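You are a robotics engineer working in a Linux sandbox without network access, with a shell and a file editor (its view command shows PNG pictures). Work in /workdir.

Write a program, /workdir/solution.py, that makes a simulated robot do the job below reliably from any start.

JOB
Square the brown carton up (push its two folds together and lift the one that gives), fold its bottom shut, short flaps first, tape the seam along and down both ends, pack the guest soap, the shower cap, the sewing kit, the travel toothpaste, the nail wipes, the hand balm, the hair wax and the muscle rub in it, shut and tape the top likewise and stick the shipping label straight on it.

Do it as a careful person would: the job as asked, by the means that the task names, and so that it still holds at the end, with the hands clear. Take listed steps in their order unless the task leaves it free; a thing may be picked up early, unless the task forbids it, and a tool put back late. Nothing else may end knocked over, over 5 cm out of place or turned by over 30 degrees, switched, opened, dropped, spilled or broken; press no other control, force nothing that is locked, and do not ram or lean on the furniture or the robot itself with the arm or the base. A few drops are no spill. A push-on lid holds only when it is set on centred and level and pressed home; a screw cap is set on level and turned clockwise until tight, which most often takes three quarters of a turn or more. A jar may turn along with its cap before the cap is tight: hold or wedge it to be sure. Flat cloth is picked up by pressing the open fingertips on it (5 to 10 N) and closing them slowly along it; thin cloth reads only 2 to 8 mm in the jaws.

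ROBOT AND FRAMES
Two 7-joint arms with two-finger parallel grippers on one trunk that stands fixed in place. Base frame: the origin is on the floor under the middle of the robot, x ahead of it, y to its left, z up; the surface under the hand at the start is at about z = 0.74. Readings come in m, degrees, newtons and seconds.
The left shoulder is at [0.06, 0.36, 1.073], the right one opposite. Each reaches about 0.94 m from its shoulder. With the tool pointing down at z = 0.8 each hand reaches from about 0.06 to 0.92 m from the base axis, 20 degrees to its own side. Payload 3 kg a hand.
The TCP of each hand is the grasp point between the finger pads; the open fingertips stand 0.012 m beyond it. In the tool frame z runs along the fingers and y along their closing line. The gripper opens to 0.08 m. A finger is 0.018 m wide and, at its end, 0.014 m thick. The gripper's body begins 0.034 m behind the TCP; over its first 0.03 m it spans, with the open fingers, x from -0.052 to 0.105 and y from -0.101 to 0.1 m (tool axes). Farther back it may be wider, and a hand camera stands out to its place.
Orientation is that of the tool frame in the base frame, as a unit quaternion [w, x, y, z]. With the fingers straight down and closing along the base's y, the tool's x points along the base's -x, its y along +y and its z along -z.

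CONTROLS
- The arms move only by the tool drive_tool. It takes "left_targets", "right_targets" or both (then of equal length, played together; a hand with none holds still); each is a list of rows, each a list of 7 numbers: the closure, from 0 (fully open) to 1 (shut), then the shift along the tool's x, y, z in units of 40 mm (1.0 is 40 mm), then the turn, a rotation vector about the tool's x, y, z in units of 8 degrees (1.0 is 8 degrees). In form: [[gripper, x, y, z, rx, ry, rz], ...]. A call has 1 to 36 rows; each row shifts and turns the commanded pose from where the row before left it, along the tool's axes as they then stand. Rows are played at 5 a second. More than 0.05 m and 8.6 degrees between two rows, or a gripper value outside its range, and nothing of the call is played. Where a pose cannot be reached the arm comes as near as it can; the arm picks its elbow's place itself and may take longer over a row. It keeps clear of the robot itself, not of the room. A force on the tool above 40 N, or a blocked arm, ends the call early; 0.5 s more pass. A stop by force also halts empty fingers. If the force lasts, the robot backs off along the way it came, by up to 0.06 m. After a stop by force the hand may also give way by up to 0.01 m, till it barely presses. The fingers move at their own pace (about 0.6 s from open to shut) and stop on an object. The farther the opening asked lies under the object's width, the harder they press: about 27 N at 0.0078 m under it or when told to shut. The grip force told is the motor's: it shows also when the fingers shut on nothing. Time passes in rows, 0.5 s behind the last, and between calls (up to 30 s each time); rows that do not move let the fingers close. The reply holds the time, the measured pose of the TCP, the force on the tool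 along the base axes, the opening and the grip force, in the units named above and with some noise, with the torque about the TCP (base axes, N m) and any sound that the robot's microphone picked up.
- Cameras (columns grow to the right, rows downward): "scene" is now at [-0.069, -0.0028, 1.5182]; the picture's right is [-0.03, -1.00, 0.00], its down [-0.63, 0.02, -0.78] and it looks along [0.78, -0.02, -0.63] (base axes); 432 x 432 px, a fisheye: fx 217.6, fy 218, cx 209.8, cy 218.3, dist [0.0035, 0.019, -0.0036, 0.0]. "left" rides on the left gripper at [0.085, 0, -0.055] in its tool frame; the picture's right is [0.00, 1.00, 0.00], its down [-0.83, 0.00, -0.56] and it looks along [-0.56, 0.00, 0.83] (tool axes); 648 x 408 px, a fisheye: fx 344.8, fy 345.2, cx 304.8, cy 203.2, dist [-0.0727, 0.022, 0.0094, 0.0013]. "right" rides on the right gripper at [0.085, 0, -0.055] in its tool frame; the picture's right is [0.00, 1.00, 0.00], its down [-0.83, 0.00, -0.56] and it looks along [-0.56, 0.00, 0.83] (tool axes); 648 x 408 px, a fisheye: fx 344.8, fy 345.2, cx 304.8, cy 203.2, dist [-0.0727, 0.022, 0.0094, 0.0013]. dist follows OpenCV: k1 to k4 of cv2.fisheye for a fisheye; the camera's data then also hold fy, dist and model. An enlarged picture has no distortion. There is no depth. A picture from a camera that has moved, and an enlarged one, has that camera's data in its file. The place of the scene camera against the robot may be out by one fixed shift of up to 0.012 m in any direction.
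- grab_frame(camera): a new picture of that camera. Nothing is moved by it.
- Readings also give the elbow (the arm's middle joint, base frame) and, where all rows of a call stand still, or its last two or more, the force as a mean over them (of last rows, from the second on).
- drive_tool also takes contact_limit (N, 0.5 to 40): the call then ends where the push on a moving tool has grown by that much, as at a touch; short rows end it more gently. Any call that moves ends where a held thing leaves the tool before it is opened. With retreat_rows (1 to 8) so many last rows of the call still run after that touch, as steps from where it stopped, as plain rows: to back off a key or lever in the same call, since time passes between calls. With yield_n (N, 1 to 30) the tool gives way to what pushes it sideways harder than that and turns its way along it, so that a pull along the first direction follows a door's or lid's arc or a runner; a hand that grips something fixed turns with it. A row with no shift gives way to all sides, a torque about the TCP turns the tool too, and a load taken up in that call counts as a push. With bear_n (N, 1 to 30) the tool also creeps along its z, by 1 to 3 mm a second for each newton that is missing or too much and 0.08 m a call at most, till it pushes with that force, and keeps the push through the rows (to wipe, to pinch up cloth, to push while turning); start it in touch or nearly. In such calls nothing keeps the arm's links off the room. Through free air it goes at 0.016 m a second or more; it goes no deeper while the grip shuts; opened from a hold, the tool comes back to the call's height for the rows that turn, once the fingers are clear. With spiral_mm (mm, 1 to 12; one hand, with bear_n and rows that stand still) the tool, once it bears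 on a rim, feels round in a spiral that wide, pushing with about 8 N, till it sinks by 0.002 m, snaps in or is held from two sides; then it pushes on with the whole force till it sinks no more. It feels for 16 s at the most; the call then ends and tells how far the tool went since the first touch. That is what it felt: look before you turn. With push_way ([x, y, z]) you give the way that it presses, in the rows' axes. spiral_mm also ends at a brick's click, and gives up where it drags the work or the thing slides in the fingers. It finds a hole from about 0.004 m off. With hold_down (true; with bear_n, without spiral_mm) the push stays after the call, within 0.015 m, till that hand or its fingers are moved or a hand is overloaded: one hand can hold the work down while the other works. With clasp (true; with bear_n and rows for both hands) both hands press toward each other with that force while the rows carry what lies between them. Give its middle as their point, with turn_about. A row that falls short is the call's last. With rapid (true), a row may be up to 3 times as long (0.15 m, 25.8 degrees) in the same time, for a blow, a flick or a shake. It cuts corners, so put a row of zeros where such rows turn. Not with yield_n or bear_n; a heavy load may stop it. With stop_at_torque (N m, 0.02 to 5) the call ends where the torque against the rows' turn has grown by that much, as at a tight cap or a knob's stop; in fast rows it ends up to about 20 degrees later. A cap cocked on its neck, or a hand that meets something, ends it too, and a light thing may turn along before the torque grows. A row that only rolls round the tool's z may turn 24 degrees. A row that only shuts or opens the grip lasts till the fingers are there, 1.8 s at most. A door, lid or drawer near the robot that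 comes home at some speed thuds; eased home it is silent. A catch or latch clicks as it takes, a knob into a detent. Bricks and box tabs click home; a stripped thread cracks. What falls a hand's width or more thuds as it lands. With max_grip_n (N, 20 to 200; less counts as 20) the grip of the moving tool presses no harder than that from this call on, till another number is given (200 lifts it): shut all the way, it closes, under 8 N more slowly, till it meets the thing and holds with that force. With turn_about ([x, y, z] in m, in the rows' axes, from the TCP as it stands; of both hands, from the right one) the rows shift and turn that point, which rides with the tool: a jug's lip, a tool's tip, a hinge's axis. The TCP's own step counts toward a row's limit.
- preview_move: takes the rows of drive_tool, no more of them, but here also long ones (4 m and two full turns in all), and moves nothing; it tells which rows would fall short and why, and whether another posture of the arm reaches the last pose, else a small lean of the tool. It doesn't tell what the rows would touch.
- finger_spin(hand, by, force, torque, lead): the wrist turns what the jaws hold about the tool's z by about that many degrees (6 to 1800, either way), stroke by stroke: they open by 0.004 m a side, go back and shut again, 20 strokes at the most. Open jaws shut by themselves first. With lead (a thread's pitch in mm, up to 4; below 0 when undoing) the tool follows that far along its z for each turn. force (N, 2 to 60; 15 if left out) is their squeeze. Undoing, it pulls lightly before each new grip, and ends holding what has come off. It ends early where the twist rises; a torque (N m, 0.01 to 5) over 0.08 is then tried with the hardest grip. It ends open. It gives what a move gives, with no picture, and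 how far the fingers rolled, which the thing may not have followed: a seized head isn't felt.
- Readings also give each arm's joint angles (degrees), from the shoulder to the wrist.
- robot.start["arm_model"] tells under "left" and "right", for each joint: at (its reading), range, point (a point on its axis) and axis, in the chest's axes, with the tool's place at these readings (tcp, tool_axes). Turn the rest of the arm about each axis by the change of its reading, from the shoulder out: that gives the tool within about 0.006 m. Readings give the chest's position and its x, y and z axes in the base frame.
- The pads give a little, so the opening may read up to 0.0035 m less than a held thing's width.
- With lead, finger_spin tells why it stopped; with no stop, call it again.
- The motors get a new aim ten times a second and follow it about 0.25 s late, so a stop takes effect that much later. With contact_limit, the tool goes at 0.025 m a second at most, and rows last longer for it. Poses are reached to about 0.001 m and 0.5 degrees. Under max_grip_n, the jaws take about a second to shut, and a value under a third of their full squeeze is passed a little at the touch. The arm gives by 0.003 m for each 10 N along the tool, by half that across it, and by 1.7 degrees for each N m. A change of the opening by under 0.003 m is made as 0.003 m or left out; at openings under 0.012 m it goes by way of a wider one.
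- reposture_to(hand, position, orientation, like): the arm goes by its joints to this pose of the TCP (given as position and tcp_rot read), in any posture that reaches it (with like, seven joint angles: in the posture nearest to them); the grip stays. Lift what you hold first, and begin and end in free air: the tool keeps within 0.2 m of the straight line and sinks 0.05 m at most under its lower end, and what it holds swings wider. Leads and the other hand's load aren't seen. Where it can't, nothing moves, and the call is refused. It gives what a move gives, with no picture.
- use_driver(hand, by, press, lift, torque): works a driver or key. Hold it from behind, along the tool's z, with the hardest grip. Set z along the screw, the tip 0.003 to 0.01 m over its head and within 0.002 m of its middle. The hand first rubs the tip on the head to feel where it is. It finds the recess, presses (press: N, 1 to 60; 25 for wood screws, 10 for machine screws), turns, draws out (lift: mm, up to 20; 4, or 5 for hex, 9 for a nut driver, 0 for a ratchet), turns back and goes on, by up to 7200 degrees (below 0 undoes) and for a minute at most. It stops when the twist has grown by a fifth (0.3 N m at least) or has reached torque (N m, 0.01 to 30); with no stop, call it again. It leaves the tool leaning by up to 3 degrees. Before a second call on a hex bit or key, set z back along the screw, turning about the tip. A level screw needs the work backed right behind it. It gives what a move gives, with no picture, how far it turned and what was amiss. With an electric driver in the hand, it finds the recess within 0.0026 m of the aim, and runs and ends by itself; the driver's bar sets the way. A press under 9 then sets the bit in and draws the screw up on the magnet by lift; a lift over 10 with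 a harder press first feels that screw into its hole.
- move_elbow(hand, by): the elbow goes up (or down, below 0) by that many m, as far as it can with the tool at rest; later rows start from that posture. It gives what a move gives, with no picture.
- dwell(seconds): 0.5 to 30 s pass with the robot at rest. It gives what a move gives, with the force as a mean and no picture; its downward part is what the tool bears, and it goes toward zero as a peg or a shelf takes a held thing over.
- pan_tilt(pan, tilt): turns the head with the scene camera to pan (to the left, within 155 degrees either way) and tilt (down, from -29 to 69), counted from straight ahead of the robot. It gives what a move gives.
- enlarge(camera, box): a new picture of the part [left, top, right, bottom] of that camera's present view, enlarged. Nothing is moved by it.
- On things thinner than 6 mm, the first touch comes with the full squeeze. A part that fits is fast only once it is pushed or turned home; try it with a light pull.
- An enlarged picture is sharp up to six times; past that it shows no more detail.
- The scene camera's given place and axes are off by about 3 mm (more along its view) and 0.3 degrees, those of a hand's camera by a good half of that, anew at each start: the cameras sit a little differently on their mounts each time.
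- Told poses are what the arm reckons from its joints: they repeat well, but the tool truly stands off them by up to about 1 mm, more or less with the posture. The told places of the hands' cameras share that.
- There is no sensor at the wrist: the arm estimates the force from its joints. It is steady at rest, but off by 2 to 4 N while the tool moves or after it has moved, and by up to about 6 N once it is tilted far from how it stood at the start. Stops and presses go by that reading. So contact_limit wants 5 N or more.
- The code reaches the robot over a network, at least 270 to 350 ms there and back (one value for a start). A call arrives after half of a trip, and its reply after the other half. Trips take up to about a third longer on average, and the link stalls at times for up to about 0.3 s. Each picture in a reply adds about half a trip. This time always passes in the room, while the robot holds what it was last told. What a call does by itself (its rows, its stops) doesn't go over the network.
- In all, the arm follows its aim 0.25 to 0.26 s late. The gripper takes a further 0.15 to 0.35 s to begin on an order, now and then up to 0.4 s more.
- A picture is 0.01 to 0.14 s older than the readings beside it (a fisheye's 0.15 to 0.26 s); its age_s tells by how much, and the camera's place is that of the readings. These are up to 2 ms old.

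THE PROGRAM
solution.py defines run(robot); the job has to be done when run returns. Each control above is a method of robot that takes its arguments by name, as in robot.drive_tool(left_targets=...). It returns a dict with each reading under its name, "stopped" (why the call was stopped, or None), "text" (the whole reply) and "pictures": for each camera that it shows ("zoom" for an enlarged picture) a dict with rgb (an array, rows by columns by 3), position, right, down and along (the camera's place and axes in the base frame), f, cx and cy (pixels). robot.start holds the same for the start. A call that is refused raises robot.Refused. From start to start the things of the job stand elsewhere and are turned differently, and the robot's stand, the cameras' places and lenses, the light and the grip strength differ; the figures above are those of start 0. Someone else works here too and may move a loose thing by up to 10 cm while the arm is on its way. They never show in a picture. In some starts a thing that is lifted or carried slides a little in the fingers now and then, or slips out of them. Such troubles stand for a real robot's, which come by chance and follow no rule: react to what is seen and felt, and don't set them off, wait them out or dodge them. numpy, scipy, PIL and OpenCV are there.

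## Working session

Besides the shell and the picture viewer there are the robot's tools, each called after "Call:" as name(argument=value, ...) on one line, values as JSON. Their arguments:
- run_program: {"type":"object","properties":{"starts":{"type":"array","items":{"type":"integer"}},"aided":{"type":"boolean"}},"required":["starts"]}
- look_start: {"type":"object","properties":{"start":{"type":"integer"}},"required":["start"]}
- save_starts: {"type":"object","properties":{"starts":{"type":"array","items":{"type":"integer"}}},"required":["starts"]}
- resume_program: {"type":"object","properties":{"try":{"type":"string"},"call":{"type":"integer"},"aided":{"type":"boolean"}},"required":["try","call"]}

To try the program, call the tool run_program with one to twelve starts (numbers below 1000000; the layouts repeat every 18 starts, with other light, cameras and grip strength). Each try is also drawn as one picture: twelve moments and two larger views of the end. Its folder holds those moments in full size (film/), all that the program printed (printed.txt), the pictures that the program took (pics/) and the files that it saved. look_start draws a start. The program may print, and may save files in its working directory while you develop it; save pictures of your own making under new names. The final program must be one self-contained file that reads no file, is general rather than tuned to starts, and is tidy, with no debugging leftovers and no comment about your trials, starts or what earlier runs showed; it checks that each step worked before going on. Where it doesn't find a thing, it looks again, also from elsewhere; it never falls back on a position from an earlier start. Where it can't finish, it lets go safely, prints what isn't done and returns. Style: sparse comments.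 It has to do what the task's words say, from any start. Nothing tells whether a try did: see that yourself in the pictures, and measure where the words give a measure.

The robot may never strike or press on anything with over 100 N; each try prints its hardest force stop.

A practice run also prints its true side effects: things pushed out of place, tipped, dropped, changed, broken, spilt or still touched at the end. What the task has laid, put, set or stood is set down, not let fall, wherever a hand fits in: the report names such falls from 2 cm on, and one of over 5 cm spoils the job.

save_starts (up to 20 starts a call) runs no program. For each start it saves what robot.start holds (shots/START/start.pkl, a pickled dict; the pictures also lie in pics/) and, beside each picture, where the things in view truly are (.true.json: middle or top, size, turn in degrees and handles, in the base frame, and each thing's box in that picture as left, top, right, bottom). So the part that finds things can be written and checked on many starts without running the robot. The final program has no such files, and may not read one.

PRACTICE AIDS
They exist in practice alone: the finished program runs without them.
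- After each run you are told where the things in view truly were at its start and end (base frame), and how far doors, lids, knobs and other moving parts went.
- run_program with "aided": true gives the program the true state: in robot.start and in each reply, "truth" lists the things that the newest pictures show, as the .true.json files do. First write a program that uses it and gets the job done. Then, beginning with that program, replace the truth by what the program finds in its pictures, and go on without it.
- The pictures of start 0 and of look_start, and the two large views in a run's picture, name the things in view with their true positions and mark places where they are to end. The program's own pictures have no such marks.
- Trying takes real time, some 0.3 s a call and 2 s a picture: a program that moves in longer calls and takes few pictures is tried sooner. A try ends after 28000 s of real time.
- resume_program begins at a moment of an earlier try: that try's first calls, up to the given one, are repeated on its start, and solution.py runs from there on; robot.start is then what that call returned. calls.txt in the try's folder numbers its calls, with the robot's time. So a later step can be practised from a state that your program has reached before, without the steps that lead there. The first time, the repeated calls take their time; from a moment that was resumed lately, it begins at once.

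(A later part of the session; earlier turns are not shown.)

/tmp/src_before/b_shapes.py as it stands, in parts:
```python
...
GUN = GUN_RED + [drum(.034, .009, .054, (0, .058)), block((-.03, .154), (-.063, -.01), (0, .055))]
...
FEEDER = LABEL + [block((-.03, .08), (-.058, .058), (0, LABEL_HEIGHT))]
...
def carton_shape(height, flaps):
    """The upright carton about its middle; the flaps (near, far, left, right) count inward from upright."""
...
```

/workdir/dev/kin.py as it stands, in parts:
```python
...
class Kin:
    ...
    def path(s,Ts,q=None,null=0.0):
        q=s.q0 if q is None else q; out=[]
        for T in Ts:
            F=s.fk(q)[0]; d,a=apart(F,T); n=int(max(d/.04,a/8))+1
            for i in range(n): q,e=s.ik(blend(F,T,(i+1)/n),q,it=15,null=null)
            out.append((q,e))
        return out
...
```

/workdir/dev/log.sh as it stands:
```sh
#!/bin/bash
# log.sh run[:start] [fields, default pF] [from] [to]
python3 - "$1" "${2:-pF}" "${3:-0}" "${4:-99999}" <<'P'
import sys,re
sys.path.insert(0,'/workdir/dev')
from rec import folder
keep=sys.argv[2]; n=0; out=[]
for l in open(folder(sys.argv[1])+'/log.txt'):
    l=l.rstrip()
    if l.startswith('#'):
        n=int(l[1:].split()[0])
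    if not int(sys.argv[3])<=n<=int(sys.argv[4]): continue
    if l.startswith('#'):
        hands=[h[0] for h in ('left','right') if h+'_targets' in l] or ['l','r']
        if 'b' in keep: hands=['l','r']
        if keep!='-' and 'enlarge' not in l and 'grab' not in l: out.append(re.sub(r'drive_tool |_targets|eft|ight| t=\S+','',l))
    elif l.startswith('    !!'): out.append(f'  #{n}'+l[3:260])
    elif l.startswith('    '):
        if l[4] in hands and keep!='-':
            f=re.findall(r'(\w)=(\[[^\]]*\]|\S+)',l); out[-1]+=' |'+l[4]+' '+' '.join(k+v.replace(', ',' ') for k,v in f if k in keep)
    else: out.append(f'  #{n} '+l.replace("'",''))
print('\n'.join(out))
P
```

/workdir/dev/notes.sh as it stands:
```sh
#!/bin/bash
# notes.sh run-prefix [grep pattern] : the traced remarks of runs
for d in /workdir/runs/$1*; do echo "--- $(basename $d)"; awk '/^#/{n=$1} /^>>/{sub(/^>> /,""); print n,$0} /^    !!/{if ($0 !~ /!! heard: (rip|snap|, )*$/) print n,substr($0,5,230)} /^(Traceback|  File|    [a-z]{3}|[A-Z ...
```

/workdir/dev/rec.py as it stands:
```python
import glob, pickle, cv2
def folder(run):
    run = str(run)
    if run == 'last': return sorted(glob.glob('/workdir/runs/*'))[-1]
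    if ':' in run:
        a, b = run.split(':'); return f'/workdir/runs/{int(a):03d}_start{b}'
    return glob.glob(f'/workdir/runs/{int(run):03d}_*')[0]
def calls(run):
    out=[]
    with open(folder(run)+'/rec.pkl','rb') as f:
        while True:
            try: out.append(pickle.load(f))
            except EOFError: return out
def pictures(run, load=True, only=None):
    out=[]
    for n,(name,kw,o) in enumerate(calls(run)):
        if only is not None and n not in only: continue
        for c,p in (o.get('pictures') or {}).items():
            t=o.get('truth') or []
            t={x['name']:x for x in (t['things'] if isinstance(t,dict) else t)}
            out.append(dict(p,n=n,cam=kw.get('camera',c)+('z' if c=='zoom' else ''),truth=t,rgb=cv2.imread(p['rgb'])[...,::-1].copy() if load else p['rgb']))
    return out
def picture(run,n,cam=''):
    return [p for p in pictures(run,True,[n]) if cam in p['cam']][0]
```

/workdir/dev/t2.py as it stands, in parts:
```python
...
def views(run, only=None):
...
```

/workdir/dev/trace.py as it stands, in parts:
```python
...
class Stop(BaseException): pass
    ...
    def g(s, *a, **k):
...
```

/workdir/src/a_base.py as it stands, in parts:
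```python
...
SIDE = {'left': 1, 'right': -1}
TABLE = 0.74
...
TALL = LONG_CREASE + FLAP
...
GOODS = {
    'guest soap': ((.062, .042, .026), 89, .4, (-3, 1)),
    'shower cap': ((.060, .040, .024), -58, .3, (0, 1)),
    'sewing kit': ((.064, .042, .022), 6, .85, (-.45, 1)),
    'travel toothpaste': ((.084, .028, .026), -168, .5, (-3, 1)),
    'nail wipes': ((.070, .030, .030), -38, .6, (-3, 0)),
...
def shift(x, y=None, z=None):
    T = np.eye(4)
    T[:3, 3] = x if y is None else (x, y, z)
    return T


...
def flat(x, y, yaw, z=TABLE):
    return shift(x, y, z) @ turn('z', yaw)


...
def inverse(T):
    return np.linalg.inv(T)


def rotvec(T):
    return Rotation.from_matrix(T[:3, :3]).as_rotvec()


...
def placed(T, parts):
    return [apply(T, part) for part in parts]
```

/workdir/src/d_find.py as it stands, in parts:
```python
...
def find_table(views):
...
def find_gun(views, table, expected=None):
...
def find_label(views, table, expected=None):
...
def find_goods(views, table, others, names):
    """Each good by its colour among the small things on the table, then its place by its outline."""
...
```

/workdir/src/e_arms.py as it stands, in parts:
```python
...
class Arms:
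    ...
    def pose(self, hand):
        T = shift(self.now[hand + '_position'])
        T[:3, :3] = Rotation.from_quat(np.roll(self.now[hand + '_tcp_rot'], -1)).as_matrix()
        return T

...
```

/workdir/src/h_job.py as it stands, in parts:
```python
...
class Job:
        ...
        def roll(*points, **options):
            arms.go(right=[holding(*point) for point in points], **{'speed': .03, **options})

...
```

Call:
run_program(starts=[36,37,38,52], aided=true)

```text
start 36: the program ran to its end; ended at 248 s after 112 calls; force stops 1, the hardest at 47 N; side effects: none; picture: runs/061_start36/film.png
truly, at the start (base frame, m): brown carton middle [0.705, -0.065, 0.742], turned -90.0 degrees; guest soap middle [0.743, 0.089, 0.753], turned -78.0 degrees; brown carton inside top [0.66, -0.065, 0.818], turned -90.0 degrees; shower cap middle [0.892, 0.056, 0.752], turned -82.0 degrees; sewing kit middle [0.665, 0.206, 0.751], turned -174.0 degrees; travel toothpaste middle [0.646, 0.279, 0.753], turned -151.0 degrees; nail wipes middle [0.892, 0.207, 0.755], turned -92.0 degrees; hand balm middle [0.542, 0.24, 0.758], turned 175.0 degrees; hair wax middle [0.739, 0.333, 0.758], turned 73.0 degrees; muscle rub middle [0.878, -0.027, 0.758], turned 172.0 degrees; shipping label middle [0.795, -0.555, 0.815], turned -90.0 degrees; brown carton back bottom flap middle [0.616, -0.215, 0.751], turned to 0.0 degrees (shut 90.0, open 0.0); brown carton back wall middle [0.705, -0.215, 0.751], turned to 178.0 degrees (shut 90.0, open 0.0); brown carton front bottom flap middle [0.616, -0.065, 0.742], turned to 0.0 degrees (shut 90.0, open 0.0); red tape gun middle [0.719, -0.421, 0.769], turned 2.0 degrees; brown carton left bottom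 flap middle [0.62, -0.03, 0.748], turned to 0.0 degrees (shut 90.0, open 0.0)
truly, at the end (base frame, m): guest soap middle [0.813, 0.362, 0.753], turned -59.0 degrees; brown carton inside top [0.66, 0.078, 0.836], turned -87.0 degrees; shower cap middle [0.601, 0.425, 0.752], turned -60.0 degrees; sewing kit middle [0.802, 0.263, 0.751], turned 180.0 degrees; travel toothpaste middle [0.675, 0.375, 0.753], turned -150.0 degrees; nail wipes middle [0.814, 0.175, 0.755], turned -150.0 degrees; hand balm middle [0.588, 0.325, 0.758], turned -160.0 degrees; hair wax middle [0.739, 0.333, 0.758], turned 73.0 degrees; muscle rub middle [0.686, -0.624, 0.758], turned 133.0 degrees; shipping label middle [0.795, -0.555, 0.815], turned -90.0 degrees; brown carton left bottom flap middle [0.622, 0.117, 0.767], turned to -0.6 degrees (shut 90.0, open 0.0); brown carton left wall middle [0.707, 0.121, 0.771], turned to 2.0 degrees (shut 90.0, open 0.0); red tape gun middle [0.719, -0.421, 0.769], turned 2.0 degrees; brown carton front bottom flap middle [0.62, 0.083, 0.758], turned to 1.1 degrees (shut 90.0, open 0.0); brown carton left top flap middle [0.791, 0.125, 0.776], turned to -0.4 degrees (shut 90.0, open 0.0); brown carton front top flap middle [0.797, 0.091, 0.768], turned to 0.8 degrees (shut 90.0, open 0.0)
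truly, parts that move: brown carton back bottom flap turns from 90 (shut) to 0 (open) degrees: 0 at the start, -1 to 0 on the way, -1 at the end; brown carton back wall turns from 90 (shut) to 0 (open) degrees: 178 at the start, 178 to 178 on the way, 178 at the end; brown carton front bottom flap turns from 90 (shut) to 0 (open) degrees: 0 at the start, 0 to 1.1 on the way, 1.1 at the end; brown carton left bottom flap turns from 90 (shut) to 0 (open) degrees: 0 at the start, -0.6 to 0 on the way, -0.6 at the end; brown carton back top flap turns from 90 (shut) to 0 (open) degrees: 0 at the start, 0 to 0.2 on the way, 0.2 at the end; brown carton left wall turns from 90 (shut) to 0 (open) degrees: 2 at the start, 2 to 2 on the way, 2 at the end; brown carton left top flap turns from 90 (shut) to 0 (open) degrees: 0 at the start, -0.4 to 0 on the way, -0.4 at the end; brown carton right bottom flap turns from 90 (shut) to 0 (open) degrees: -0 at the start, -0 to 1.3 on the way, 1.3 at the end
Stopped because one of the goods is lost. Not done: squaring the carton up, standing it on end, folding the short bottom flaps, turning it seam forward, folding the long bottom flaps, taping the bottom, turning it over, spreading the top flaps, packing the goods, folding the short top flaps, shutting and taping the top, sticking the label on

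start 37: the program ran to its end; ended at 654 s after 326 calls; force stops 0; side effects: none; picture: runs/061_start37/film.png
truly, at the start (base frame, m): brown carton middle [0.693, -0.145, 0.742], turned -102.0 degrees; guest soap middle [0.783, 0.245, 0.753], turned 73.0 degrees; brown carton inside top [0.649, -0.136, 0.818], turned -102.0 degrees; shower cap middle [0.918, 0.187, 0.752], turned 21.0 degrees; sewing kit middle [0.901, -0.077, 0.751], turned 90.0 degrees; travel toothpaste middle [0.854, 0.038, 0.753], turned -40.0 degrees; nail wipes middle [0.757, 0.091, 0.755], turned 106.0 degrees; hand balm middle [0.657, 0.27, 0.758], turned 173.0 degrees; hair wax middle [0.552, 0.036, 0.758], turned -171.0 degrees; muscle rub middle [0.639, 0.138, 0.758], turned 149.0 degrees; shipping label middle [0.772, -0.654, 0.815], turned -67.0 degrees; brown carton back bottom flap middle [0.576, -0.274, 0.751], turned to 0.0 degrees (shut 90.0, open 0.0); brown carton right bottom flap middle [0.572, -0.309, 0.744], turned to -0.0 degrees (shut 90.0, open 0.0); brown carton back wall middle [0.663, -0.292, 0.751], turned to 178.0 degrees (shut 90.0, open 0.0); brown carton front bottom flap middle [0.606, -0.127, 0.742], turned to 0.0 degrees (shut 90.0, open 0.0); brown carton back top flap middle [0.75, -0.31, 0.751], turned to 0.0 degrees (shut 90.0, open 0.0)
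truly, at the end (base frame, m): brown carton middle [0.643, 0.084, 0.866], turned 179.0 degrees; guest soap middle [0.784, 0.245, 0.753], turned 87.0 degrees; brown carton inside top [0.643, 0.008, 0.911], turned 179.0 degrees; shower cap middle [0.712, 0.402, 0.752], turned -90.0 degrees; sewing kit middle [0.649, -0.699, 0.751], turned 60.0 degrees; travel toothpaste middle [0.814, 0.413, 0.753], turned 0.0 degrees; nail wipes middle [0.838, 0.323, 0.755], turned 121.0 degrees; hand balm middle [0.639, 0.349, 0.758], turned -172.0 degrees; hair wax middle [0.588, 0.286, 0.758], turned -165.0 degrees; muscle rub middle [0.714, 0.324, 0.758], turned -178.0 degrees; shipping label middle [0.772, -0.654, 0.815], turned -67.0 degrees; brown carton right bottom flap middle [0.566, 0.007, 0.914], turned to 89.4 degrees (shut 90.0, open 0.0); brown carton back bottom flap middle [0.635, -0.038, 0.94], turned to 53.3 degrees (shut 90.0, open 0.0); brown carton front bottom flap middle [0.643, 0.054, 0.94], turned to 53.3 degrees (shut 90.0, open 0.0); brown carton right wall middle [0.527, 0.009, 0.866], turned to 87.4 degrees (shut 90.0, open 0.0); brown carton back wall middle [0.635, -0.069, 0.866], turned to 92.6 degrees (shut 90.0, open 0.0)
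truly, parts that move: brown carton back bottom flap turns from 90 (shut) to 0 (open) degrees: 0 at the start, 0 to 90.3 on the way, 53.3 at the end; brown carton right bottom flap turns from 90 (shut) to 0 (open) degrees: -0 at the start, -0 to 162.8 on the way, 89.4 at the end; brown carton back wall turns from 90 (shut) to 0 (open) degrees: 178 at the start, 45 to 178 on the way, 92.6 at the end; brown carton front bottom flap turns from 90 (shut) to 0 (open) degrees: 0 at the start, -0.6 to 90.3 on the way, 53.3 at the end; brown carton back top flap turns from 90 (shut) to 0 (open) degrees: 0 at the start, 0 to 0 on the way, 0 at the end; brown carton left wall turns from 90 (shut) to 0 (open) degrees: 2 at the start, 2 to 135 on the way, 87.4 at the end; brown carton left bottom flap turns from 90 (shut) to 0 (open) degrees: 0 at the start, 0 to 163.7 on the way, 89 at the end; brown carton left top flap turns from 90 (shut) to 0 (open) degrees: 0 at the start, 0 to 0 on the way, 0 at the end
Stopped because the tape gun cannot be taken. Not done: taping the bottom, turning it over, spreading the top flaps, packing the goods, folding the short top flaps, shutting and taping the top, sticking the label on

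start 38: the program ran to its end; ended at 525 s after 263 calls; force stops 0; side effects: none; picture: runs/061_start38/film.png
truly, at the start (base frame, m): guest soap middle [0.647, 0.246, 0.753], turned -34.0 degrees; brown carton inside top [0.641, -0.004, 0.818], turned -102.0 degrees; shower cap middle [0.902, 0.102, 0.752], turned -12.0 degrees; sewing kit middle [0.846, -0.164, 0.751], turned -95.0 degrees; travel toothpaste middle [0.589, 0.382, 0.753], turned -54.0 degrees; nail wipes middle [0.843, 0.24, 0.755], turned 135.0 degrees; hand balm middle [0.568, 0.293, 0.758], turned -8.0 degrees; hair wax middle [0.806, 0.32, 0.758], turned -136.0 degrees; muscle rub middle [0.78, 0.158, 0.758], turned -116.0 degrees; shipping label middle [0.77, -0.518, 0.815], turned -89.0 degrees; brown carton back bottom flap middle [0.567, -0.142, 0.751], turned to 0.0 degrees (shut 90.0, open 0.0); brown carton back wall middle [0.654, -0.16, 0.751], turned to 178.0 degrees (shut 90.0, open 0.0); brown carton right bottom flap middle [0.563, -0.177, 0.744], turned to -0.0 degrees (shut 90.0, open 0.0); brown carton back top flap middle [0.741, -0.179, 0.751], turned to 0.0 degrees (shut 90.0, open 0.0); brown carton front bottom flap middle [0.598, 0.005, 0.742], turned to 0.0 degrees (shut 90.0, open 0.0); brown carton left bottom flap middle [0.609, 0.038, 0.748], turned to 0.0 degrees (shut 90.0, open 0.0)
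truly, at the end (base frame, m): brown carton middle [0.649, 0.076, 0.866], turned 178.0 degrees; guest soap middle [0.661, 0.288, 0.753], turned -30.0 degrees; shower cap middle [0.812, 0.4, 0.752], turned 0.0 degrees; sewing kit middle [0.635, -0.561, 0.751], turned -120.0 degrees; travel toothpaste middle [0.589, 0.382, 0.753], turned -54.0 degrees; nail wipes middle [0.843, 0.24, 0.755], turned 135.0 degrees; hand balm middle [0.568, 0.293, 0.758], turned -8.0 degrees; hair wax middle [0.806, 0.32, 0.758], turned -136.0 degrees; muscle rub middle [0.811, 0.177, 0.758], turned -130.0 degrees; shipping label middle [0.77, -0.518, 0.815], turned -89.0 degrees; brown carton right bottom flap middle [0.569, 0.001, 0.914], turned to 89.4 degrees (shut 90.0, open 0.0); brown carton back bottom flap middle [0.638, -0.046, 0.94], turned to 53.3 degrees (shut 90.0, open 0.0); brown carton front bottom flap middle [0.648, 0.046, 0.94], turned to 53.3 degrees (shut 90.0, open 0.0); brown carton right wall middle [0.531, 0.004, 0.866], turned to 87.4 degrees (shut 90.0, open 0.0); brown carton back wall middle [0.636, -0.077, 0.866], turned to 92.6 degrees (shut 90.0, open 0.0); brown carton left bottom flap middle [0.716, -0.002, 0.913], turned to 89.6 degrees (shut 90.0, open 0.0)
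truly, parts that move: brown carton back bottom flap turns from 90 (shut) to 0 (open) degrees: 0 at the start, 0 to 90.3 on the way, 53.3 at the end; brown carton back wall turns from 90 (shut) to 0 (open) degrees: 178 at the start, 45.1 to 178 on the way, 92.6 at the end; brown carton right bottom flap turns from 90 (shut) to 0 (open) degrees: -0 at the start, -0 to 164.2 on the way, 89.4 at the end; brown carton back top flap turns from 90 (shut) to 0 (open) degrees: 0 at the start, 0 to 0 on the way, 0 at the end; brown carton front bottom flap turns from 90 (shut) to 0 (open) degrees: 0 at the start, -0.7 to 90.3 on the way, 53.3 at the end; brown carton left bottom flap turns from 90 (shut) to 0 (open) degrees: 0 at the start, 0 to 166 on the way, 89.6 at the end; brown carton front top flap turns from 90 (shut) to 0 (open) degrees: 0 at the start, 0 to 0 on the way, 0 at the end; brown carton left wall turns from 90 (shut) to 0 (open) degrees: 2 at the start, 2 to 134.9 on the way, 87.4 at the end
Stopped because the tape gun cannot be taken. Not done: taping the bottom, turning it over, spreading the top flaps, packing the goods, folding the short top flaps, shutting and taping the top, sticking the label on

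start 52: the program ran to its end; ended at 526 s after 265 calls; force stops 0; side effects: none; picture: runs/061_start52/film.png
truly, at the start (base frame, m): guest soap middle [0.645, 0.223, 0.753], turned 150.0 degrees; brown carton inside top [0.699, 0.029, 0.818], turned -102.0 degrees; shower cap middle [0.775, 0.304, 0.752], turned -80.0 degrees; sewing kit middle [0.918, 0.145, 0.751], turned 151.0 degrees; travel toothpaste middle [0.931, 0.242, 0.753], turned -27.0 degrees; nail wipes middle [0.762, 0.397, 0.755], turned -150.0 degrees; hand balm middle [0.746, 0.201, 0.758], turned 65.0 degrees; hair wax middle [0.557, 0.266, 0.758], turned 78.0 degrees; muscle rub middle [0.641, 0.392, 0.758], turned -45.0 degrees; shipping label middle [0.698, -0.535, 0.815], turned -98.0 degrees; brown carton back bottom flap middle [0.624, -0.108, 0.751], turned to 0.0 degrees (shut 90.0, open 0.0); brown carton back wall middle [0.711, -0.127, 0.751], turned to 178.0 degrees (shut 90.0, open 0.0); brown carton front bottom flap middle [0.656, 0.038, 0.742], turned to 0.0 degrees (shut 90.0, open 0.0); brown carton left bottom flap middle [0.667, 0.072, 0.748], turned to 0.0 degrees (shut 90.0, open 0.0); brown carton back top flap middle [0.797, -0.146, 0.751], turned to 0.0 degrees (shut 90.0, open 0.0); brown carton left wall middle [0.75, 0.054, 0.748], turned to 2.0 degrees (shut 90.0, open 0.0)
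truly, at the end (base frame, m): brown carton middle [0.651, 0.07, 0.866], turned 180.0 degrees; guest soap middle [0.688, 0.289, 0.753], turned -180.0 degrees; shower cap middle [0.775, 0.304, 0.752], turned -80.0 degrees; sewing kit middle [0.723, 0.475, 0.751], turned 180.0 degrees; travel toothpaste middle [0.837, 0.488, 0.753], turned 0.0 degrees; nail wipes middle [0.762, 0.397, 0.755], turned -150.0 degrees; hand balm middle [0.786, 0.214, 0.758], turned 68.0 degrees; hair wax middle [0.574, 0.277, 0.758], turned 60.0 degrees; muscle rub middle [0.641, 0.392, 0.758], turned -45.0 degrees; shipping label middle [0.697, -0.535, 0.815], turned -98.0 degrees; brown carton right bottom flap middle [0.573, -0.008, 0.914], turned to 89.5 degrees (shut 90.0, open 0.0); brown carton back bottom flap middle [0.644, -0.053, 0.94], turned to 53.3 degrees (shut 90.0, open 0.0); brown carton front bottom flap middle [0.65, 0.039, 0.94], turned to 53.3 degrees (shut 90.0, open 0.0); brown carton right wall middle [0.535, -0.006, 0.866], turned to 87.4 degrees (shut 90.0, open 0.0); brown carton back wall middle [0.643, -0.084, 0.866], turned to 92.6 degrees (shut 90.0, open 0.0); brown carton left bottom flap middle [0.721, -0.006, 0.914], turned to 89.5 degrees (shut 90.0, open 0.0)
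truly, parts that move: brown carton back bottom flap turns from 90 (shut) to 0 (open) degrees: 0 at the start, 0 to 90.3 on the way, 53.3 at the end; brown carton back wall turns from 90 (shut) to 0 (open) degrees: 178 at the start, 45 to 178 on the way, 92.6 at the end; brown carton front bottom flap turns from 90 (shut) to 0 (open) degrees: 0 at the start, -0.6 to 90.3 on the way, 53.3 at the end; brown carton left bottom flap turns from 90 (shut) to 0 (open) degrees: 0 at the start, 0 to 164.9 on the way, 89.5 at the end; brown carton back top flap turns from 90 (shut) to 0 (open) degrees: 0 at the start, 0 to 0.1 on the way, 0.1 at the end; brown carton left wall turns from 90 (shut) to 0 (open) degrees: 2 at the start, 2 to 135 on the way, 87.4 at the end; brown carton left top flap turns from 90 (shut) to 0 (open) degrees: 0 at the start, 0 to 0 on the way, 0 at the end; brown carton front top flap turns from 90 (shut) to 0 (open) degrees: 0 at the start, 0 to 0 on the way, 0 at the end
Stopped because the tape gun cannot be taken. Not done: taping the bottom, turning it over, spreading the top flaps, packing the goods, folding the short top flaps, shutting and taping the top, sticking the label on
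```

```bash
cd /workdir; dev/notes.sh 061_start38 | sed -n '/shut_bottom/,$p' | head -24 | cut -c1-260; dev/notes.sh 061_start36 | tail -22 | cut -c1-260
```

```text
#100 == shut_bottom t=227.7
#104 == tape t=237.1
#132 TROUBLE in take_gun the tape gun cannot be taken
TROUBLE in take_gun the tape gun cannot be taken
#132 == let_go t=290.1
#134 == look_again t=293.9
#140 goods soap(3.0 0.7 0.6)  cap(2.7 1.0 -0.4)  kit(1.5 -4.0 0.0) aste(2.5 1.2 0.6) ipes(4.5 1.0 0.8) balm(1.8 1.8 0.0)  wax(4.0 1.0 -0.0)  rub(3.7 -0.5 -0.0)
#143 carton [ 0.6445 -0.0015] -2.9 (2.0 -0.5 -0.9) z=0.866 [84. 90. 49. 53.] true {b: 53, f: 53, r: 90}
#143 == shut_bottom t=307.2
#147 == tape t=315.8
#175 TROUBLE in take_gun the tape gun cannot be taken
TROUBLE in take_gun the tape gun cannot be taken
#175 == let_go t=369.7
#177 == look_again t=373.1
#183 goods soap(2.7 1.0 -0.8)  cap(3.0 1.0 -3.4)  kit(1.5 -4.2 1.7) aste(2.2 1.5 0.8) ipes(-27.5 162.3 57.8) balm(1.5 1.5 -0.0)  wax(3.8 1.5 -0.0)  rub(4.0 -0.5 -0.0)
#186 carton [ 0.645  -0.0005] -3.0 (2.0 0.5 -1.0) z=0.866 [84. 90. 49. 53.] true {b: 53, f: 53, r: 90}
#186 == shut_bottom t=385.3
#190 == tape t=393.9
#218 TROUBLE in take_gun the tape gun cannot be taken
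TROUBLE in take_gun the tape gun cannot be taken
#218 == let_go t=445.3
#220 == look_again t=448.8
#226 goods soap(2.7 0.7 0.9)  cap(2.5 1.2 -0.8)  kit(2.0 -4.0 2.6) aste(2.0 1.5 0.4) ipes(3.0 1.3 0.2) balm(2.0 2.3 -0.0)  wax(4.2 1.0 -0.0)  rub(4.0 -1.5 0.0)
#229 carton [ 0.6447 -0.0008] -3.0 (1.7 -0.2 -1.0) z=0.866 [85. 90. 49. 53.] true {b: 53, f: 53, r: 90}
#38 at guest soap left lean 0 (-1.5 0.2 -0.4)
#48 at muscle rub right lean 40 (2.0 1.1 -0.0)
#58 at nail wipes left lean 20 (-1.8 -1.2 -0.2)
#63 == slide_flat t=140.9
#70 tube [0.6475 0.0319] 0.4 none 0 true [2.0]
#75 at shower cap left lean 35 (0.0 1.0 0.1)
#82 at shower cap left lean 25 (-0.8 -1.6 0.2)
#87 == bend_open t=200.6
#92 !! stopped in row 6 (left hand): the force on the tool passed its limit at 47 N (the readings are from after the stop); the commanded pose is now the measured one
#92 TROUBLE in bend_open stopped in row 6 (left hand): the force on the tool passed its limit at 47 N (the readings are from after the stop); the commanded pose is now the measured one
TROUBLE in bend_open stopped in row 6 (left hand): the force on the tool passed its limit at 47 N (the readings are from after the stop); the commanded pose is now the measured one
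#92 == let_go t=215.8
#94 == look_again t=219.3
#95 !! heard: thud
#100 goods soap(-1.5 -2.5 -1.2)  cap(-1.0 -2.8 0.4)  kit(-4.0 -2.0 0.0) aste(-0.0 -1.8 1.9) balm(-2.0 -2.5 0.0)  wax(-1.2 -2.0 0.0)  rub(-0.2 -2.0 -0.0)
#106 goods soap(-2.5 -3.5 0.1)  cap(-1.3 -3.0 0.9)  kit(-6.0 -4.5 0.0) aste(-1.7 -3.0 0.0) balm(-1.2 -2.5 -0.0)  wax(-1.5 -2.3 0.0)  rub(-0.3 0.3 0.0)
#112 goods soap(-1.7 -2.5 -0.2)  cap(-1.0 -2.5 -1.1)  kit(-3.5 -2.8 0.0) aste(-0.8 -2.8 1.5) balm(-2.0 -3.0 0.0)  wax(-1.5 -2.3 -0.0)  rub(1.5 -4.5 -0.0)
#112 goods soap(-1.7 -2.5 -0.2)  cap(-1.0 -2.5 -1.1)  kit(-3.5 -2.8 0.0) aste(-0.8 -2.8 1.5) balm(-2.0 -3.0 0.0)  wax(-1.5 -2.3 -0.0)  rub(1.5 -4.5 -0.0)
#112 TROUBLE in look_again one of the goods is lost
TROUBLE in look_again one of the goods is lost
#112 END t= 246.3
END t= 246.3
```

```bash
cd /workdir; dev/log.sh 061:38 pFMwg 104 113 | cut -c1-220; dev/log.sh 061:36 bpFw 86 97 | cut -c1-220; dev/log.sh 050:36 bpFw 86 97 | cut -c1-220;  ls runs/061_start36/p | tr '\n' ' '
```

```text
#104 l=4 |l p[0.5518 0.0021 0.9328] F[-3.0 0.2 17.1] M[0.26 0.15 0.05] w0.0486 g0.1
  #104 >> == tape t=237.1
#105 r=8 |r p[0.6508 -0.3707 0.9275] F[0.1 -0.4 2.4] M[-0.15 0.11 0.11] w0.0554 g0.1
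#107 r=4 |r p[0.6953 -0.3694 0.8171] F[-1.7 -0.8 0.6] M[-0.01 -0.11 0.03] w0.0554 g0.0
#108 r=2 contact_limit=12 |r p[0.6955 -0.3699 0.7672] F[-0.4 -1.8 3.0] M[0.08 0.05 0.14] w0.0554 g0.0
#109 r=3 |r p[0.6957 -0.3701 0.7674] F[0.1 -1.9 1.7] M[0.04 0.13 0.17] w0.0554 g0.0
#110 r=4 |r p[0.6959 -0.3702 0.7673] F[1.4 -2.6 3.8] M[0.21 -0.04 0.19] w0.0277 g21.0
#111 r=4 |r p[0.6956 -0.3702 0.7676] F[0.0 -2.3 2.2] M[0.0 0.06 0.21] w0.0547 g0.1
#112 r=6 |r p[0.6545 -0.3694 0.9269] F[-0.3 -1.2 2.9] M[0.11 0.08 0.06] w0.0547 g0.0
#86 l=4 |l p[0.6002 0.4252 0.7627] F[0.1 1.1 -1.8] w0.0781 |r p[0.5002 -0.4496 1.0504] F[-0.2 0.7 0.7] w0.0
#87 l=4 |l p[0.6003 0.4247 0.8795] F[0.2 1.4 -1.8] w0.0781 |r p[0.5004 -0.4495 1.0503] F[-0.3 1.2 0.7] w0.0
  #87 >> == bend_open t=200.6
#88 l=17 r=17 |l p[0.6471 0.1615 0.7782] F[0.0 -0.2 -1.9] w0.0601 |r p[0.6489 -0.2403 0.7809] F[0.9 1.8 0.9] w0.0604
#89 l=6 r=6 |l p[0.6467 0.1609 0.7533] F[0.3 0.3 0.5] w0.0601 |r p[0.6498 -0.2414 0.7555] F[0.6 -0.2 0.5] w0.0604
#90 l=6 r=6 |l p[0.6487 0.1534 0.7533] F[0.1 29.4 0.7] w0.0601 |r p[0.6502 -0.2345 0.7537] F[1.7 -30.0 1.8] w0.0604
#91 l=19 r=19 |l p[0.6472 0.1631 0.7538] F[0.0 15.6 -5.2] w0.0601 |r p[0.6502 -0.2157 0.8347] F[1.0 -17.8 3.3] w0.0604
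#92 l=20 r=20 |l p[0.6488 0.1658 0.7754] F[0.4 3.6 -2.3] w0.0601 |r p[0.6522 -0.2143 0.8637] F[0.7 -3.0 1.7] w0.0604
  #92 !! stopped in row 6 (left hand): the force on the tool passed its limit at 47 N (the readings are from after the stop); the commanded pose is now the measured one
  #92 >> TROUBLE in bend_open stopped in row 6 (left hand): the force on the tool passed its limit at 47 N (the readings are from after the stop); the commanded pose is now the measured one
  #92 >> == let_go t=215.8
#93 l=1 r=1 |l p[0.6483 0.1655 0.786] F[1.6 3.0 -3.1] w0.0601 |r p[0.6522 -0.2145 0.8739] F[0.2 -3.5 0.6] w0.0604
#94 l=8 r=8 |l p[0.6492 0.1708 1.0012] F[-0.1 11.2 -2.3] w0.0601 |r p[0.6526 -0.2197 0.9995] F[0.1 -12.6 -1.2] w0.0604
  #94 >> == look_again t=219.3
#95 l=15 r=15 |l p[0.6587 0.3297 1.1106] F[-0.5 0.0 -0.7] w0.08 |r p[0.6595 -0.1802 1.1105] F[1.1 -1.6 1.6] w0.08
  #95 !! heard: thud
#86 l=4 |l p[0.5999 0.425 0.7635] F[0.4 0.6 0.2] w0.0781 |r p[0.4996 -0.4495 1.0504] F[1.3 -0.4 -0.6] w0.0
#87 l=4 |l p[0.5997 0.4254 0.88] F[2.0 1.5 -3.4] w0.0781 |r p[0.4997 -0.4494 1.0504] F[1.2 0.0 -0.5] w0.0
  #87 >> == bend_open t=202.8
#88 l=17 r=17 |l p[0.6466 0.1615 0.7788] F[0.2 0.6 -0.4] w0.0601 |r p[0.6469 -0.2412 0.7788] F[0.4 0.0 0.9] w0.0604
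#89 l=6 r=6 |l p[0.6468 0.1616 0.7545] F[1.3 -0.2 -0.5] w0.0601 |r p[0.648 -0.2409 0.755] F[1.1 1.0 1.4] w0.0604
#90 l=6 r=6 |l p[0.6478 0.1543 0.7545] F[-0.5 28.7 1.8] w0.0601 |r p[0.6493 -0.2336 0.7551] F[2.2 -29.2 4.2] w0.0604
#91 l=19 r=19 |l p[0.6469 0.1573 0.7558] F[-0.6 4.8 -2.8] w0.0603 |r p[0.6481 -0.2087 0.8342] F[2.5 -5.7 0.3] w0.0606
#92 l=20 r=20 |l p[0.6472 0.0941 0.9056] F[0.8 1.7 -4.1] w0.0601 |r p[0.6483 -0.0937 0.892] F[1.8 -3.5 -0.1] w0.0604
#93 l=15 r=15 |l p[0.6464 0.1383 0.7835] F[-1.0 1.8 -2.7] w0.0601 |r p[0.6475 -0.1314 0.8945] F[1.6 -0.5 0.8] w0.0604
#94 l=2 r=2 |l p[0.6463 0.1674 0.8041] F[-0.2 -0.9 -3.6] w0.0601 |r p[0.648 -0.1612 0.9141] F[0.9 1.3 -0.1] w0.0604
#95 l=24 r=24 |l p[0.514 0.219 1.1199] F[1.4 0.6 -2.2] w0.0 |r p[0.5151 -0.219 1.1198] F[1.5 -0.1 -1.9] w0.0
  #97 >> tube [0.6497 0.0255] 0.1 (-0.3 -0.5 0.1) 76 true [76.3]
  #97 >> == stand_up t=231.7
000_left.png 000_right.png 000_scene.png 002_left.png 003_right.png 005_left.png 006_right.png 009_left.png 018_left.png 027_left.png 036_left.png 046_right.png 056_left.png 069_left.png 070_right.png 073_left.png 080_left.png 096_left.png 097_right.png 099_left.png 100_right.png 102_left.png 103_right.png 105_left.png 106_right.png 108_left.png 109_right.png 111_left.png 112_right.png 
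```

```bash
cd /workdir; cat > /tmp/k4.py <<'P'
import sys; sys.path.insert(0,'/workdir/dev')
from t2 import *
def P(o,h):
    T=shift(o[h+'_position']); T[:3,:3]=Rotation.from_quat(np.roll(o[h+'_tcp_rot'],-1)).as_matrix(); return T
for run in sys.argv[1:]:
  C=calls(run)
  for h in SIDE:
    A=P(C[0][2],h); out=[]
    for n,(name,kw,o) in enumerate(C[1:],1):
        if name=='drive_tool' and h+'_targets' in kw:
            for r in kw[h+'_targets']:
                D=shift(np.array(r[1:4])*.04); D[:3,:3]=Rotation.from_rotvec(np.radians(np.array(r[4:])*8)).as_matrix(); A=A@D
            M=P(o,h)
            if o['stopped'] or 'out of reach' in o['text']: A=M; out.append(f'{n}:RESET')
            elif M[2,3]>.87 and np.linalg.norm(o[h+'_force'])<5:
                e=(M-A)[:3,3]*1e3; r=np.degrees(rotvec(M@inverse(A))); out.append(f"{n}:{e[0]:.1f},{e[1]:.1f},{e[2]:.1f}/{np.linalg.norm(r):.1f}")
        elif name=='reposture_to' and kw['hand']==h: A=P(o,h); out.append(f'{n}:REPO')
    print(run,h,' '.join(out[:48]))
P
python3 /tmp/k4.py 061:36 061:38; dev/log.sh 059 wg 3 12
```

```text
061:36 left 1:-0.1,-0.1,-0.1/0.2 4:0.5,0.5,-0.2/0.2 16:-0.4,0.2,0.2/0.3 25:-0.7,0.2,-0.2/0.3 34:-0.5,0.2,0.4/0.2 43:-0.2,0.1,0.7/0.3 44:-0.7,-1.2,1.2/0.3 63:0.0,-0.0,0.0/0.3 68:0.6,-0.9,1.0/0.2 87:1.4,-0.5,-0.0/0.7 92:RESET 95:-1.3,-0.3,0.6/0.4 98:0.2,-0.3,1.9/0.5 101:-0.6,-0.2,1.0/0.6 104:-0.1,-0.8,2.1/0.5 107:-1.3,-1.0,0.3/0.3 110:0.5,-0.9,1.2/0.2
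061:36 right 1:-0.6,0.2,-0.1/0.3 4:-0.4,-0.0,0.1/0.1 7:-0.4,0.4,-0.3/0.0 53:-0.6,-0.4,-0.2/0.5 54:-0.8,-0.1,0.2/0.3 68:-0.4,-0.1,0.1/0.1 71:-0.0,0.1,0.6/0.2 92:RESET 93:-0.0,-0.2,0.2/0.2 95:-0.5,-0.2,0.5/0.2 98:-1.8,-0.1,-0.3/0.3 101:-1.0,0.0,-0.2/0.5 104:-2.2,-0.3,-0.7/0.5 107:0.2,-0.7,0.2/0.6 110:-1.3,-1.1,-0.9/0.6
061:38 left 1:0.8,-0.8,-0.1/0.1 4:0.3,-1.1,0.1/0.1 16:0.1,-0.4,0.6/0.3 25:-0.0,-0.3,-0.1/0.3 26:-0.1,-0.8,1.1/0.2 45:0.2,0.3,-0.3/0.1 50:-0.4,-0.4,0.4/0.2 57:-0.2,0.8,0.7/0.1 60:0.4,-0.5,-0.2/0.3 61:REPO 64:0.6,-0.6,1.1/0.2 70:0.2,-0.8,0.9/0.1 71:0.0,0.6,0.3/0.3 74:0.6,-0.7,0.0/0.5 75:0.9,-1.2,0.5/0.3 76:1.0,-3.6,3.1/0.7 77:0.5,-0.4,0.9/0.2 78:0.0,0.0,0.3/0.3 79:0.6,0.3,0.7/0.3 82:-0.5,-0.7,1.3/0.2 83:-0.6,0.0,1.2/0.2 84:-0.4,0.0,1.6/0.5 85:0.4,-0.6,1.5/0.4 86:0.4,-0.3,1.8/0.5 87:0.1,-0.4,0.9/0.6 88:-0.1,-0.3,1.3/0.5 89:-0.1,0.1,1.1/0.3 90:REPO 93:-0.2,0.3,-0.6/0.1 94:-0.1,0.2,-0.1/0.1 96:-0.1,-0.1,0.2/0.2 97:-0.2,0.8,-1.1/0.3 98:-0.0,0.3,-0.4/0.2 101:-0.4,-0.1,-0.4/0.3 102:-0.1,-0.0,0.9/0.3 134:-0.3,0.5,-0.4/0.4 135:0.3,0.3,0.1/0.1 138:-0.0,0.3,-0.4/0.2 141:0.4,-0.3,0.0/0.3 144:-0.0,0.1,-0.1/0.2 145:0.0,0.4,0.6/0.3 177:-0.1,0.4,0.5/0.3 178:0.3,0.8,0.5/0.1 181:0.0,0.1,0.4/0.2 184:0.4,0.7,0.4/0.3 187:0.0,0.7,-0.1/0.2 188:0.4,0.9,0.9/0.2 220:0.5,1.3,0.3/0.1
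061:38 right 1:0.1,0.3,-0.6/0.3 4:-0.8,0.2,-0.2/0.0 7:-0.3,0.7,-0.6/0.1 35:-1.3,0.3,-0.1/0.2 36:-0.6,0.3,0.5/0.1 50:0.1,-0.2,0.6/0.2 57:-0.4,-0.5,1.2/0.2 58:-0.4,-1.1,0.8/0.1 59:-1.1,-0.5,0.0/0.1 60:-0.8,-0.3,0.8/0.2 64:-0.6,-1.4,1.1/0.4 70:-0.1,-0.3,1.4/0.2 71:0.8,-0.4,1.9/0.2 74:0.3,0.1,0.9/0.4 75:0.7,-0.5,1.3/0.4 77:0.0,0.1,1.4/0.1 78:0.6,-0.0,1.2/0.0 79:1.3,0.1,1.9/0.2 89:0.6,-0.4,1.9/0.2 93:0.9,-0.7,2.1/0.2 94:0.9,-0.2,2.0/0.6 96:0.7,0.1,2.2/0.2 97:0.9,-0.6,1.8/0.2 98:0.5,-1.1,1.6/0.1 105:-0.1,-0.9,1.7/0.2 112:-0.3,-0.6,2.0/0.2 119:-0.1,-0.4,2.3/0.1 126:0.8,0.1,2.4/0.3 134:1.0,-0.1,2.7/0.3 135:0.4,-0.1,2.6/0.1 138:0.5,-0.6,1.7/0.2 141:0.5,-0.5,2.2/0.3 148:-0.1,-0.5,2.2/0.3 155:0.6,-0.0,1.9/0.4 162:-0.4,0.2,2.1/0.2 169:0.1,1.0,2.8/0.2 177:0.4,0.4,3.0/0.3 178:-0.5,0.3,2.9/0.3 181:0.0,-0.4,2.8/0.1 184:-0.2,-0.2,3.0/0.2 191:-0.7,-0.2,3.2/0.2 198:-0.2,-0.0,3.2/0.1 205:-0.1,0.7,3.2/0.1 212:-0.4,0.1,3.4/0.4 220:0.3,0.6,2.7/0.3 221:-0.8,0.6,3.6/0.2 224:-0.0,0.4,3.4/0.1 227:-0.6,0.8,3.8/0.2
#3 r=2 |r w0.0554 g0.0
#4 r=4 |r w0.0278 g21.3
#5 r=3 |r w0.0278 g21.3
  #6 >> gun in hand [-0.4  1.6 -0.8] [-93.6 -19.8  28.4] pry 12.9 droop -0.1 1
#7 r=4 |r w0.0273 g20.9
  #8 >> gun in hand [-0.8  1.9 -2.3] [-93.2 -19.1  29.9] pry 12.8 droop -2.0 3
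#9 r=6 |r w0.0273 g21.2
#10 r=21 |r w0.0272 g20.6
  #11 >> gun in hand [ 1.6  2.9 -2.2] [-91.4 -18.8  31.2] pry 13.2 droop -2.7 92
#12 r=6 |r w0.0272 g20.7
```

```bash
cd /workdir; cat > /tmp/k5.py <<'P'
import sys; sys.path.insert(0,'/workdir/dev')
from t2 import *
run='061:38'
V0=views(run,(2,3,5,6)); table=find_table(V0); gun=find_gun(V0,table); label=find_label(V0,table)
others=placed(gun,GUN)+placed(label,FEEDER)+placed(flat(.645,-.001,-3,TABLE+TALL),carton_shape(TALL,(85,90,49,53)))
for ns in ((136,137,139,140),(179,180,182,183)):
    V=views(run,ns); G=find_goods(V,table,others,GOODS)
    print([(g.name[-4:],g.pose[:2,3].round(3).tolist(),round(float(g.amount),3),round(float(g.fit),2)) for g in G])
P
python3 /tmp/k5.py; python3 dev/show.py 061:38 2 640 179 182 136 139
```

```text
[('soap', [0.664, 0.289], 0.123, 0.96), (' cap', [0.815, 0.401], 0.588, 0.98), (' kit', [0.636, -0.565], 0.575, 0.97), ('aste', [0.591, 0.383], 0.045, 0.91), ('ipes', [0.847, 0.242], 0.041, 0.9), ('balm', [0.57, 0.295], 0.412, 0.89), (' wax', [0.81, 0.321], 0.432, 0.87), (' rub', [0.815, 0.176], 0.442, 0.59)]
[('soap', [0.664, 0.289], 0.128, 0.96), (' cap', [0.815, 0.401], 0.589, 0.98), (' kit', [0.637, -0.565], 0.577, 0.97), ('aste', [0.591, 0.384], 0.049, 0.9), ('ipes', [0.678, -0.353], 0.049, 0.41), ('balm', [0.57, 0.295], 0.409, 0.88), (' wax', [0.81, 0.321], 0.435, 0.87), (' rub', [0.815, 0.176], 0.44, 0.58)]
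4
```

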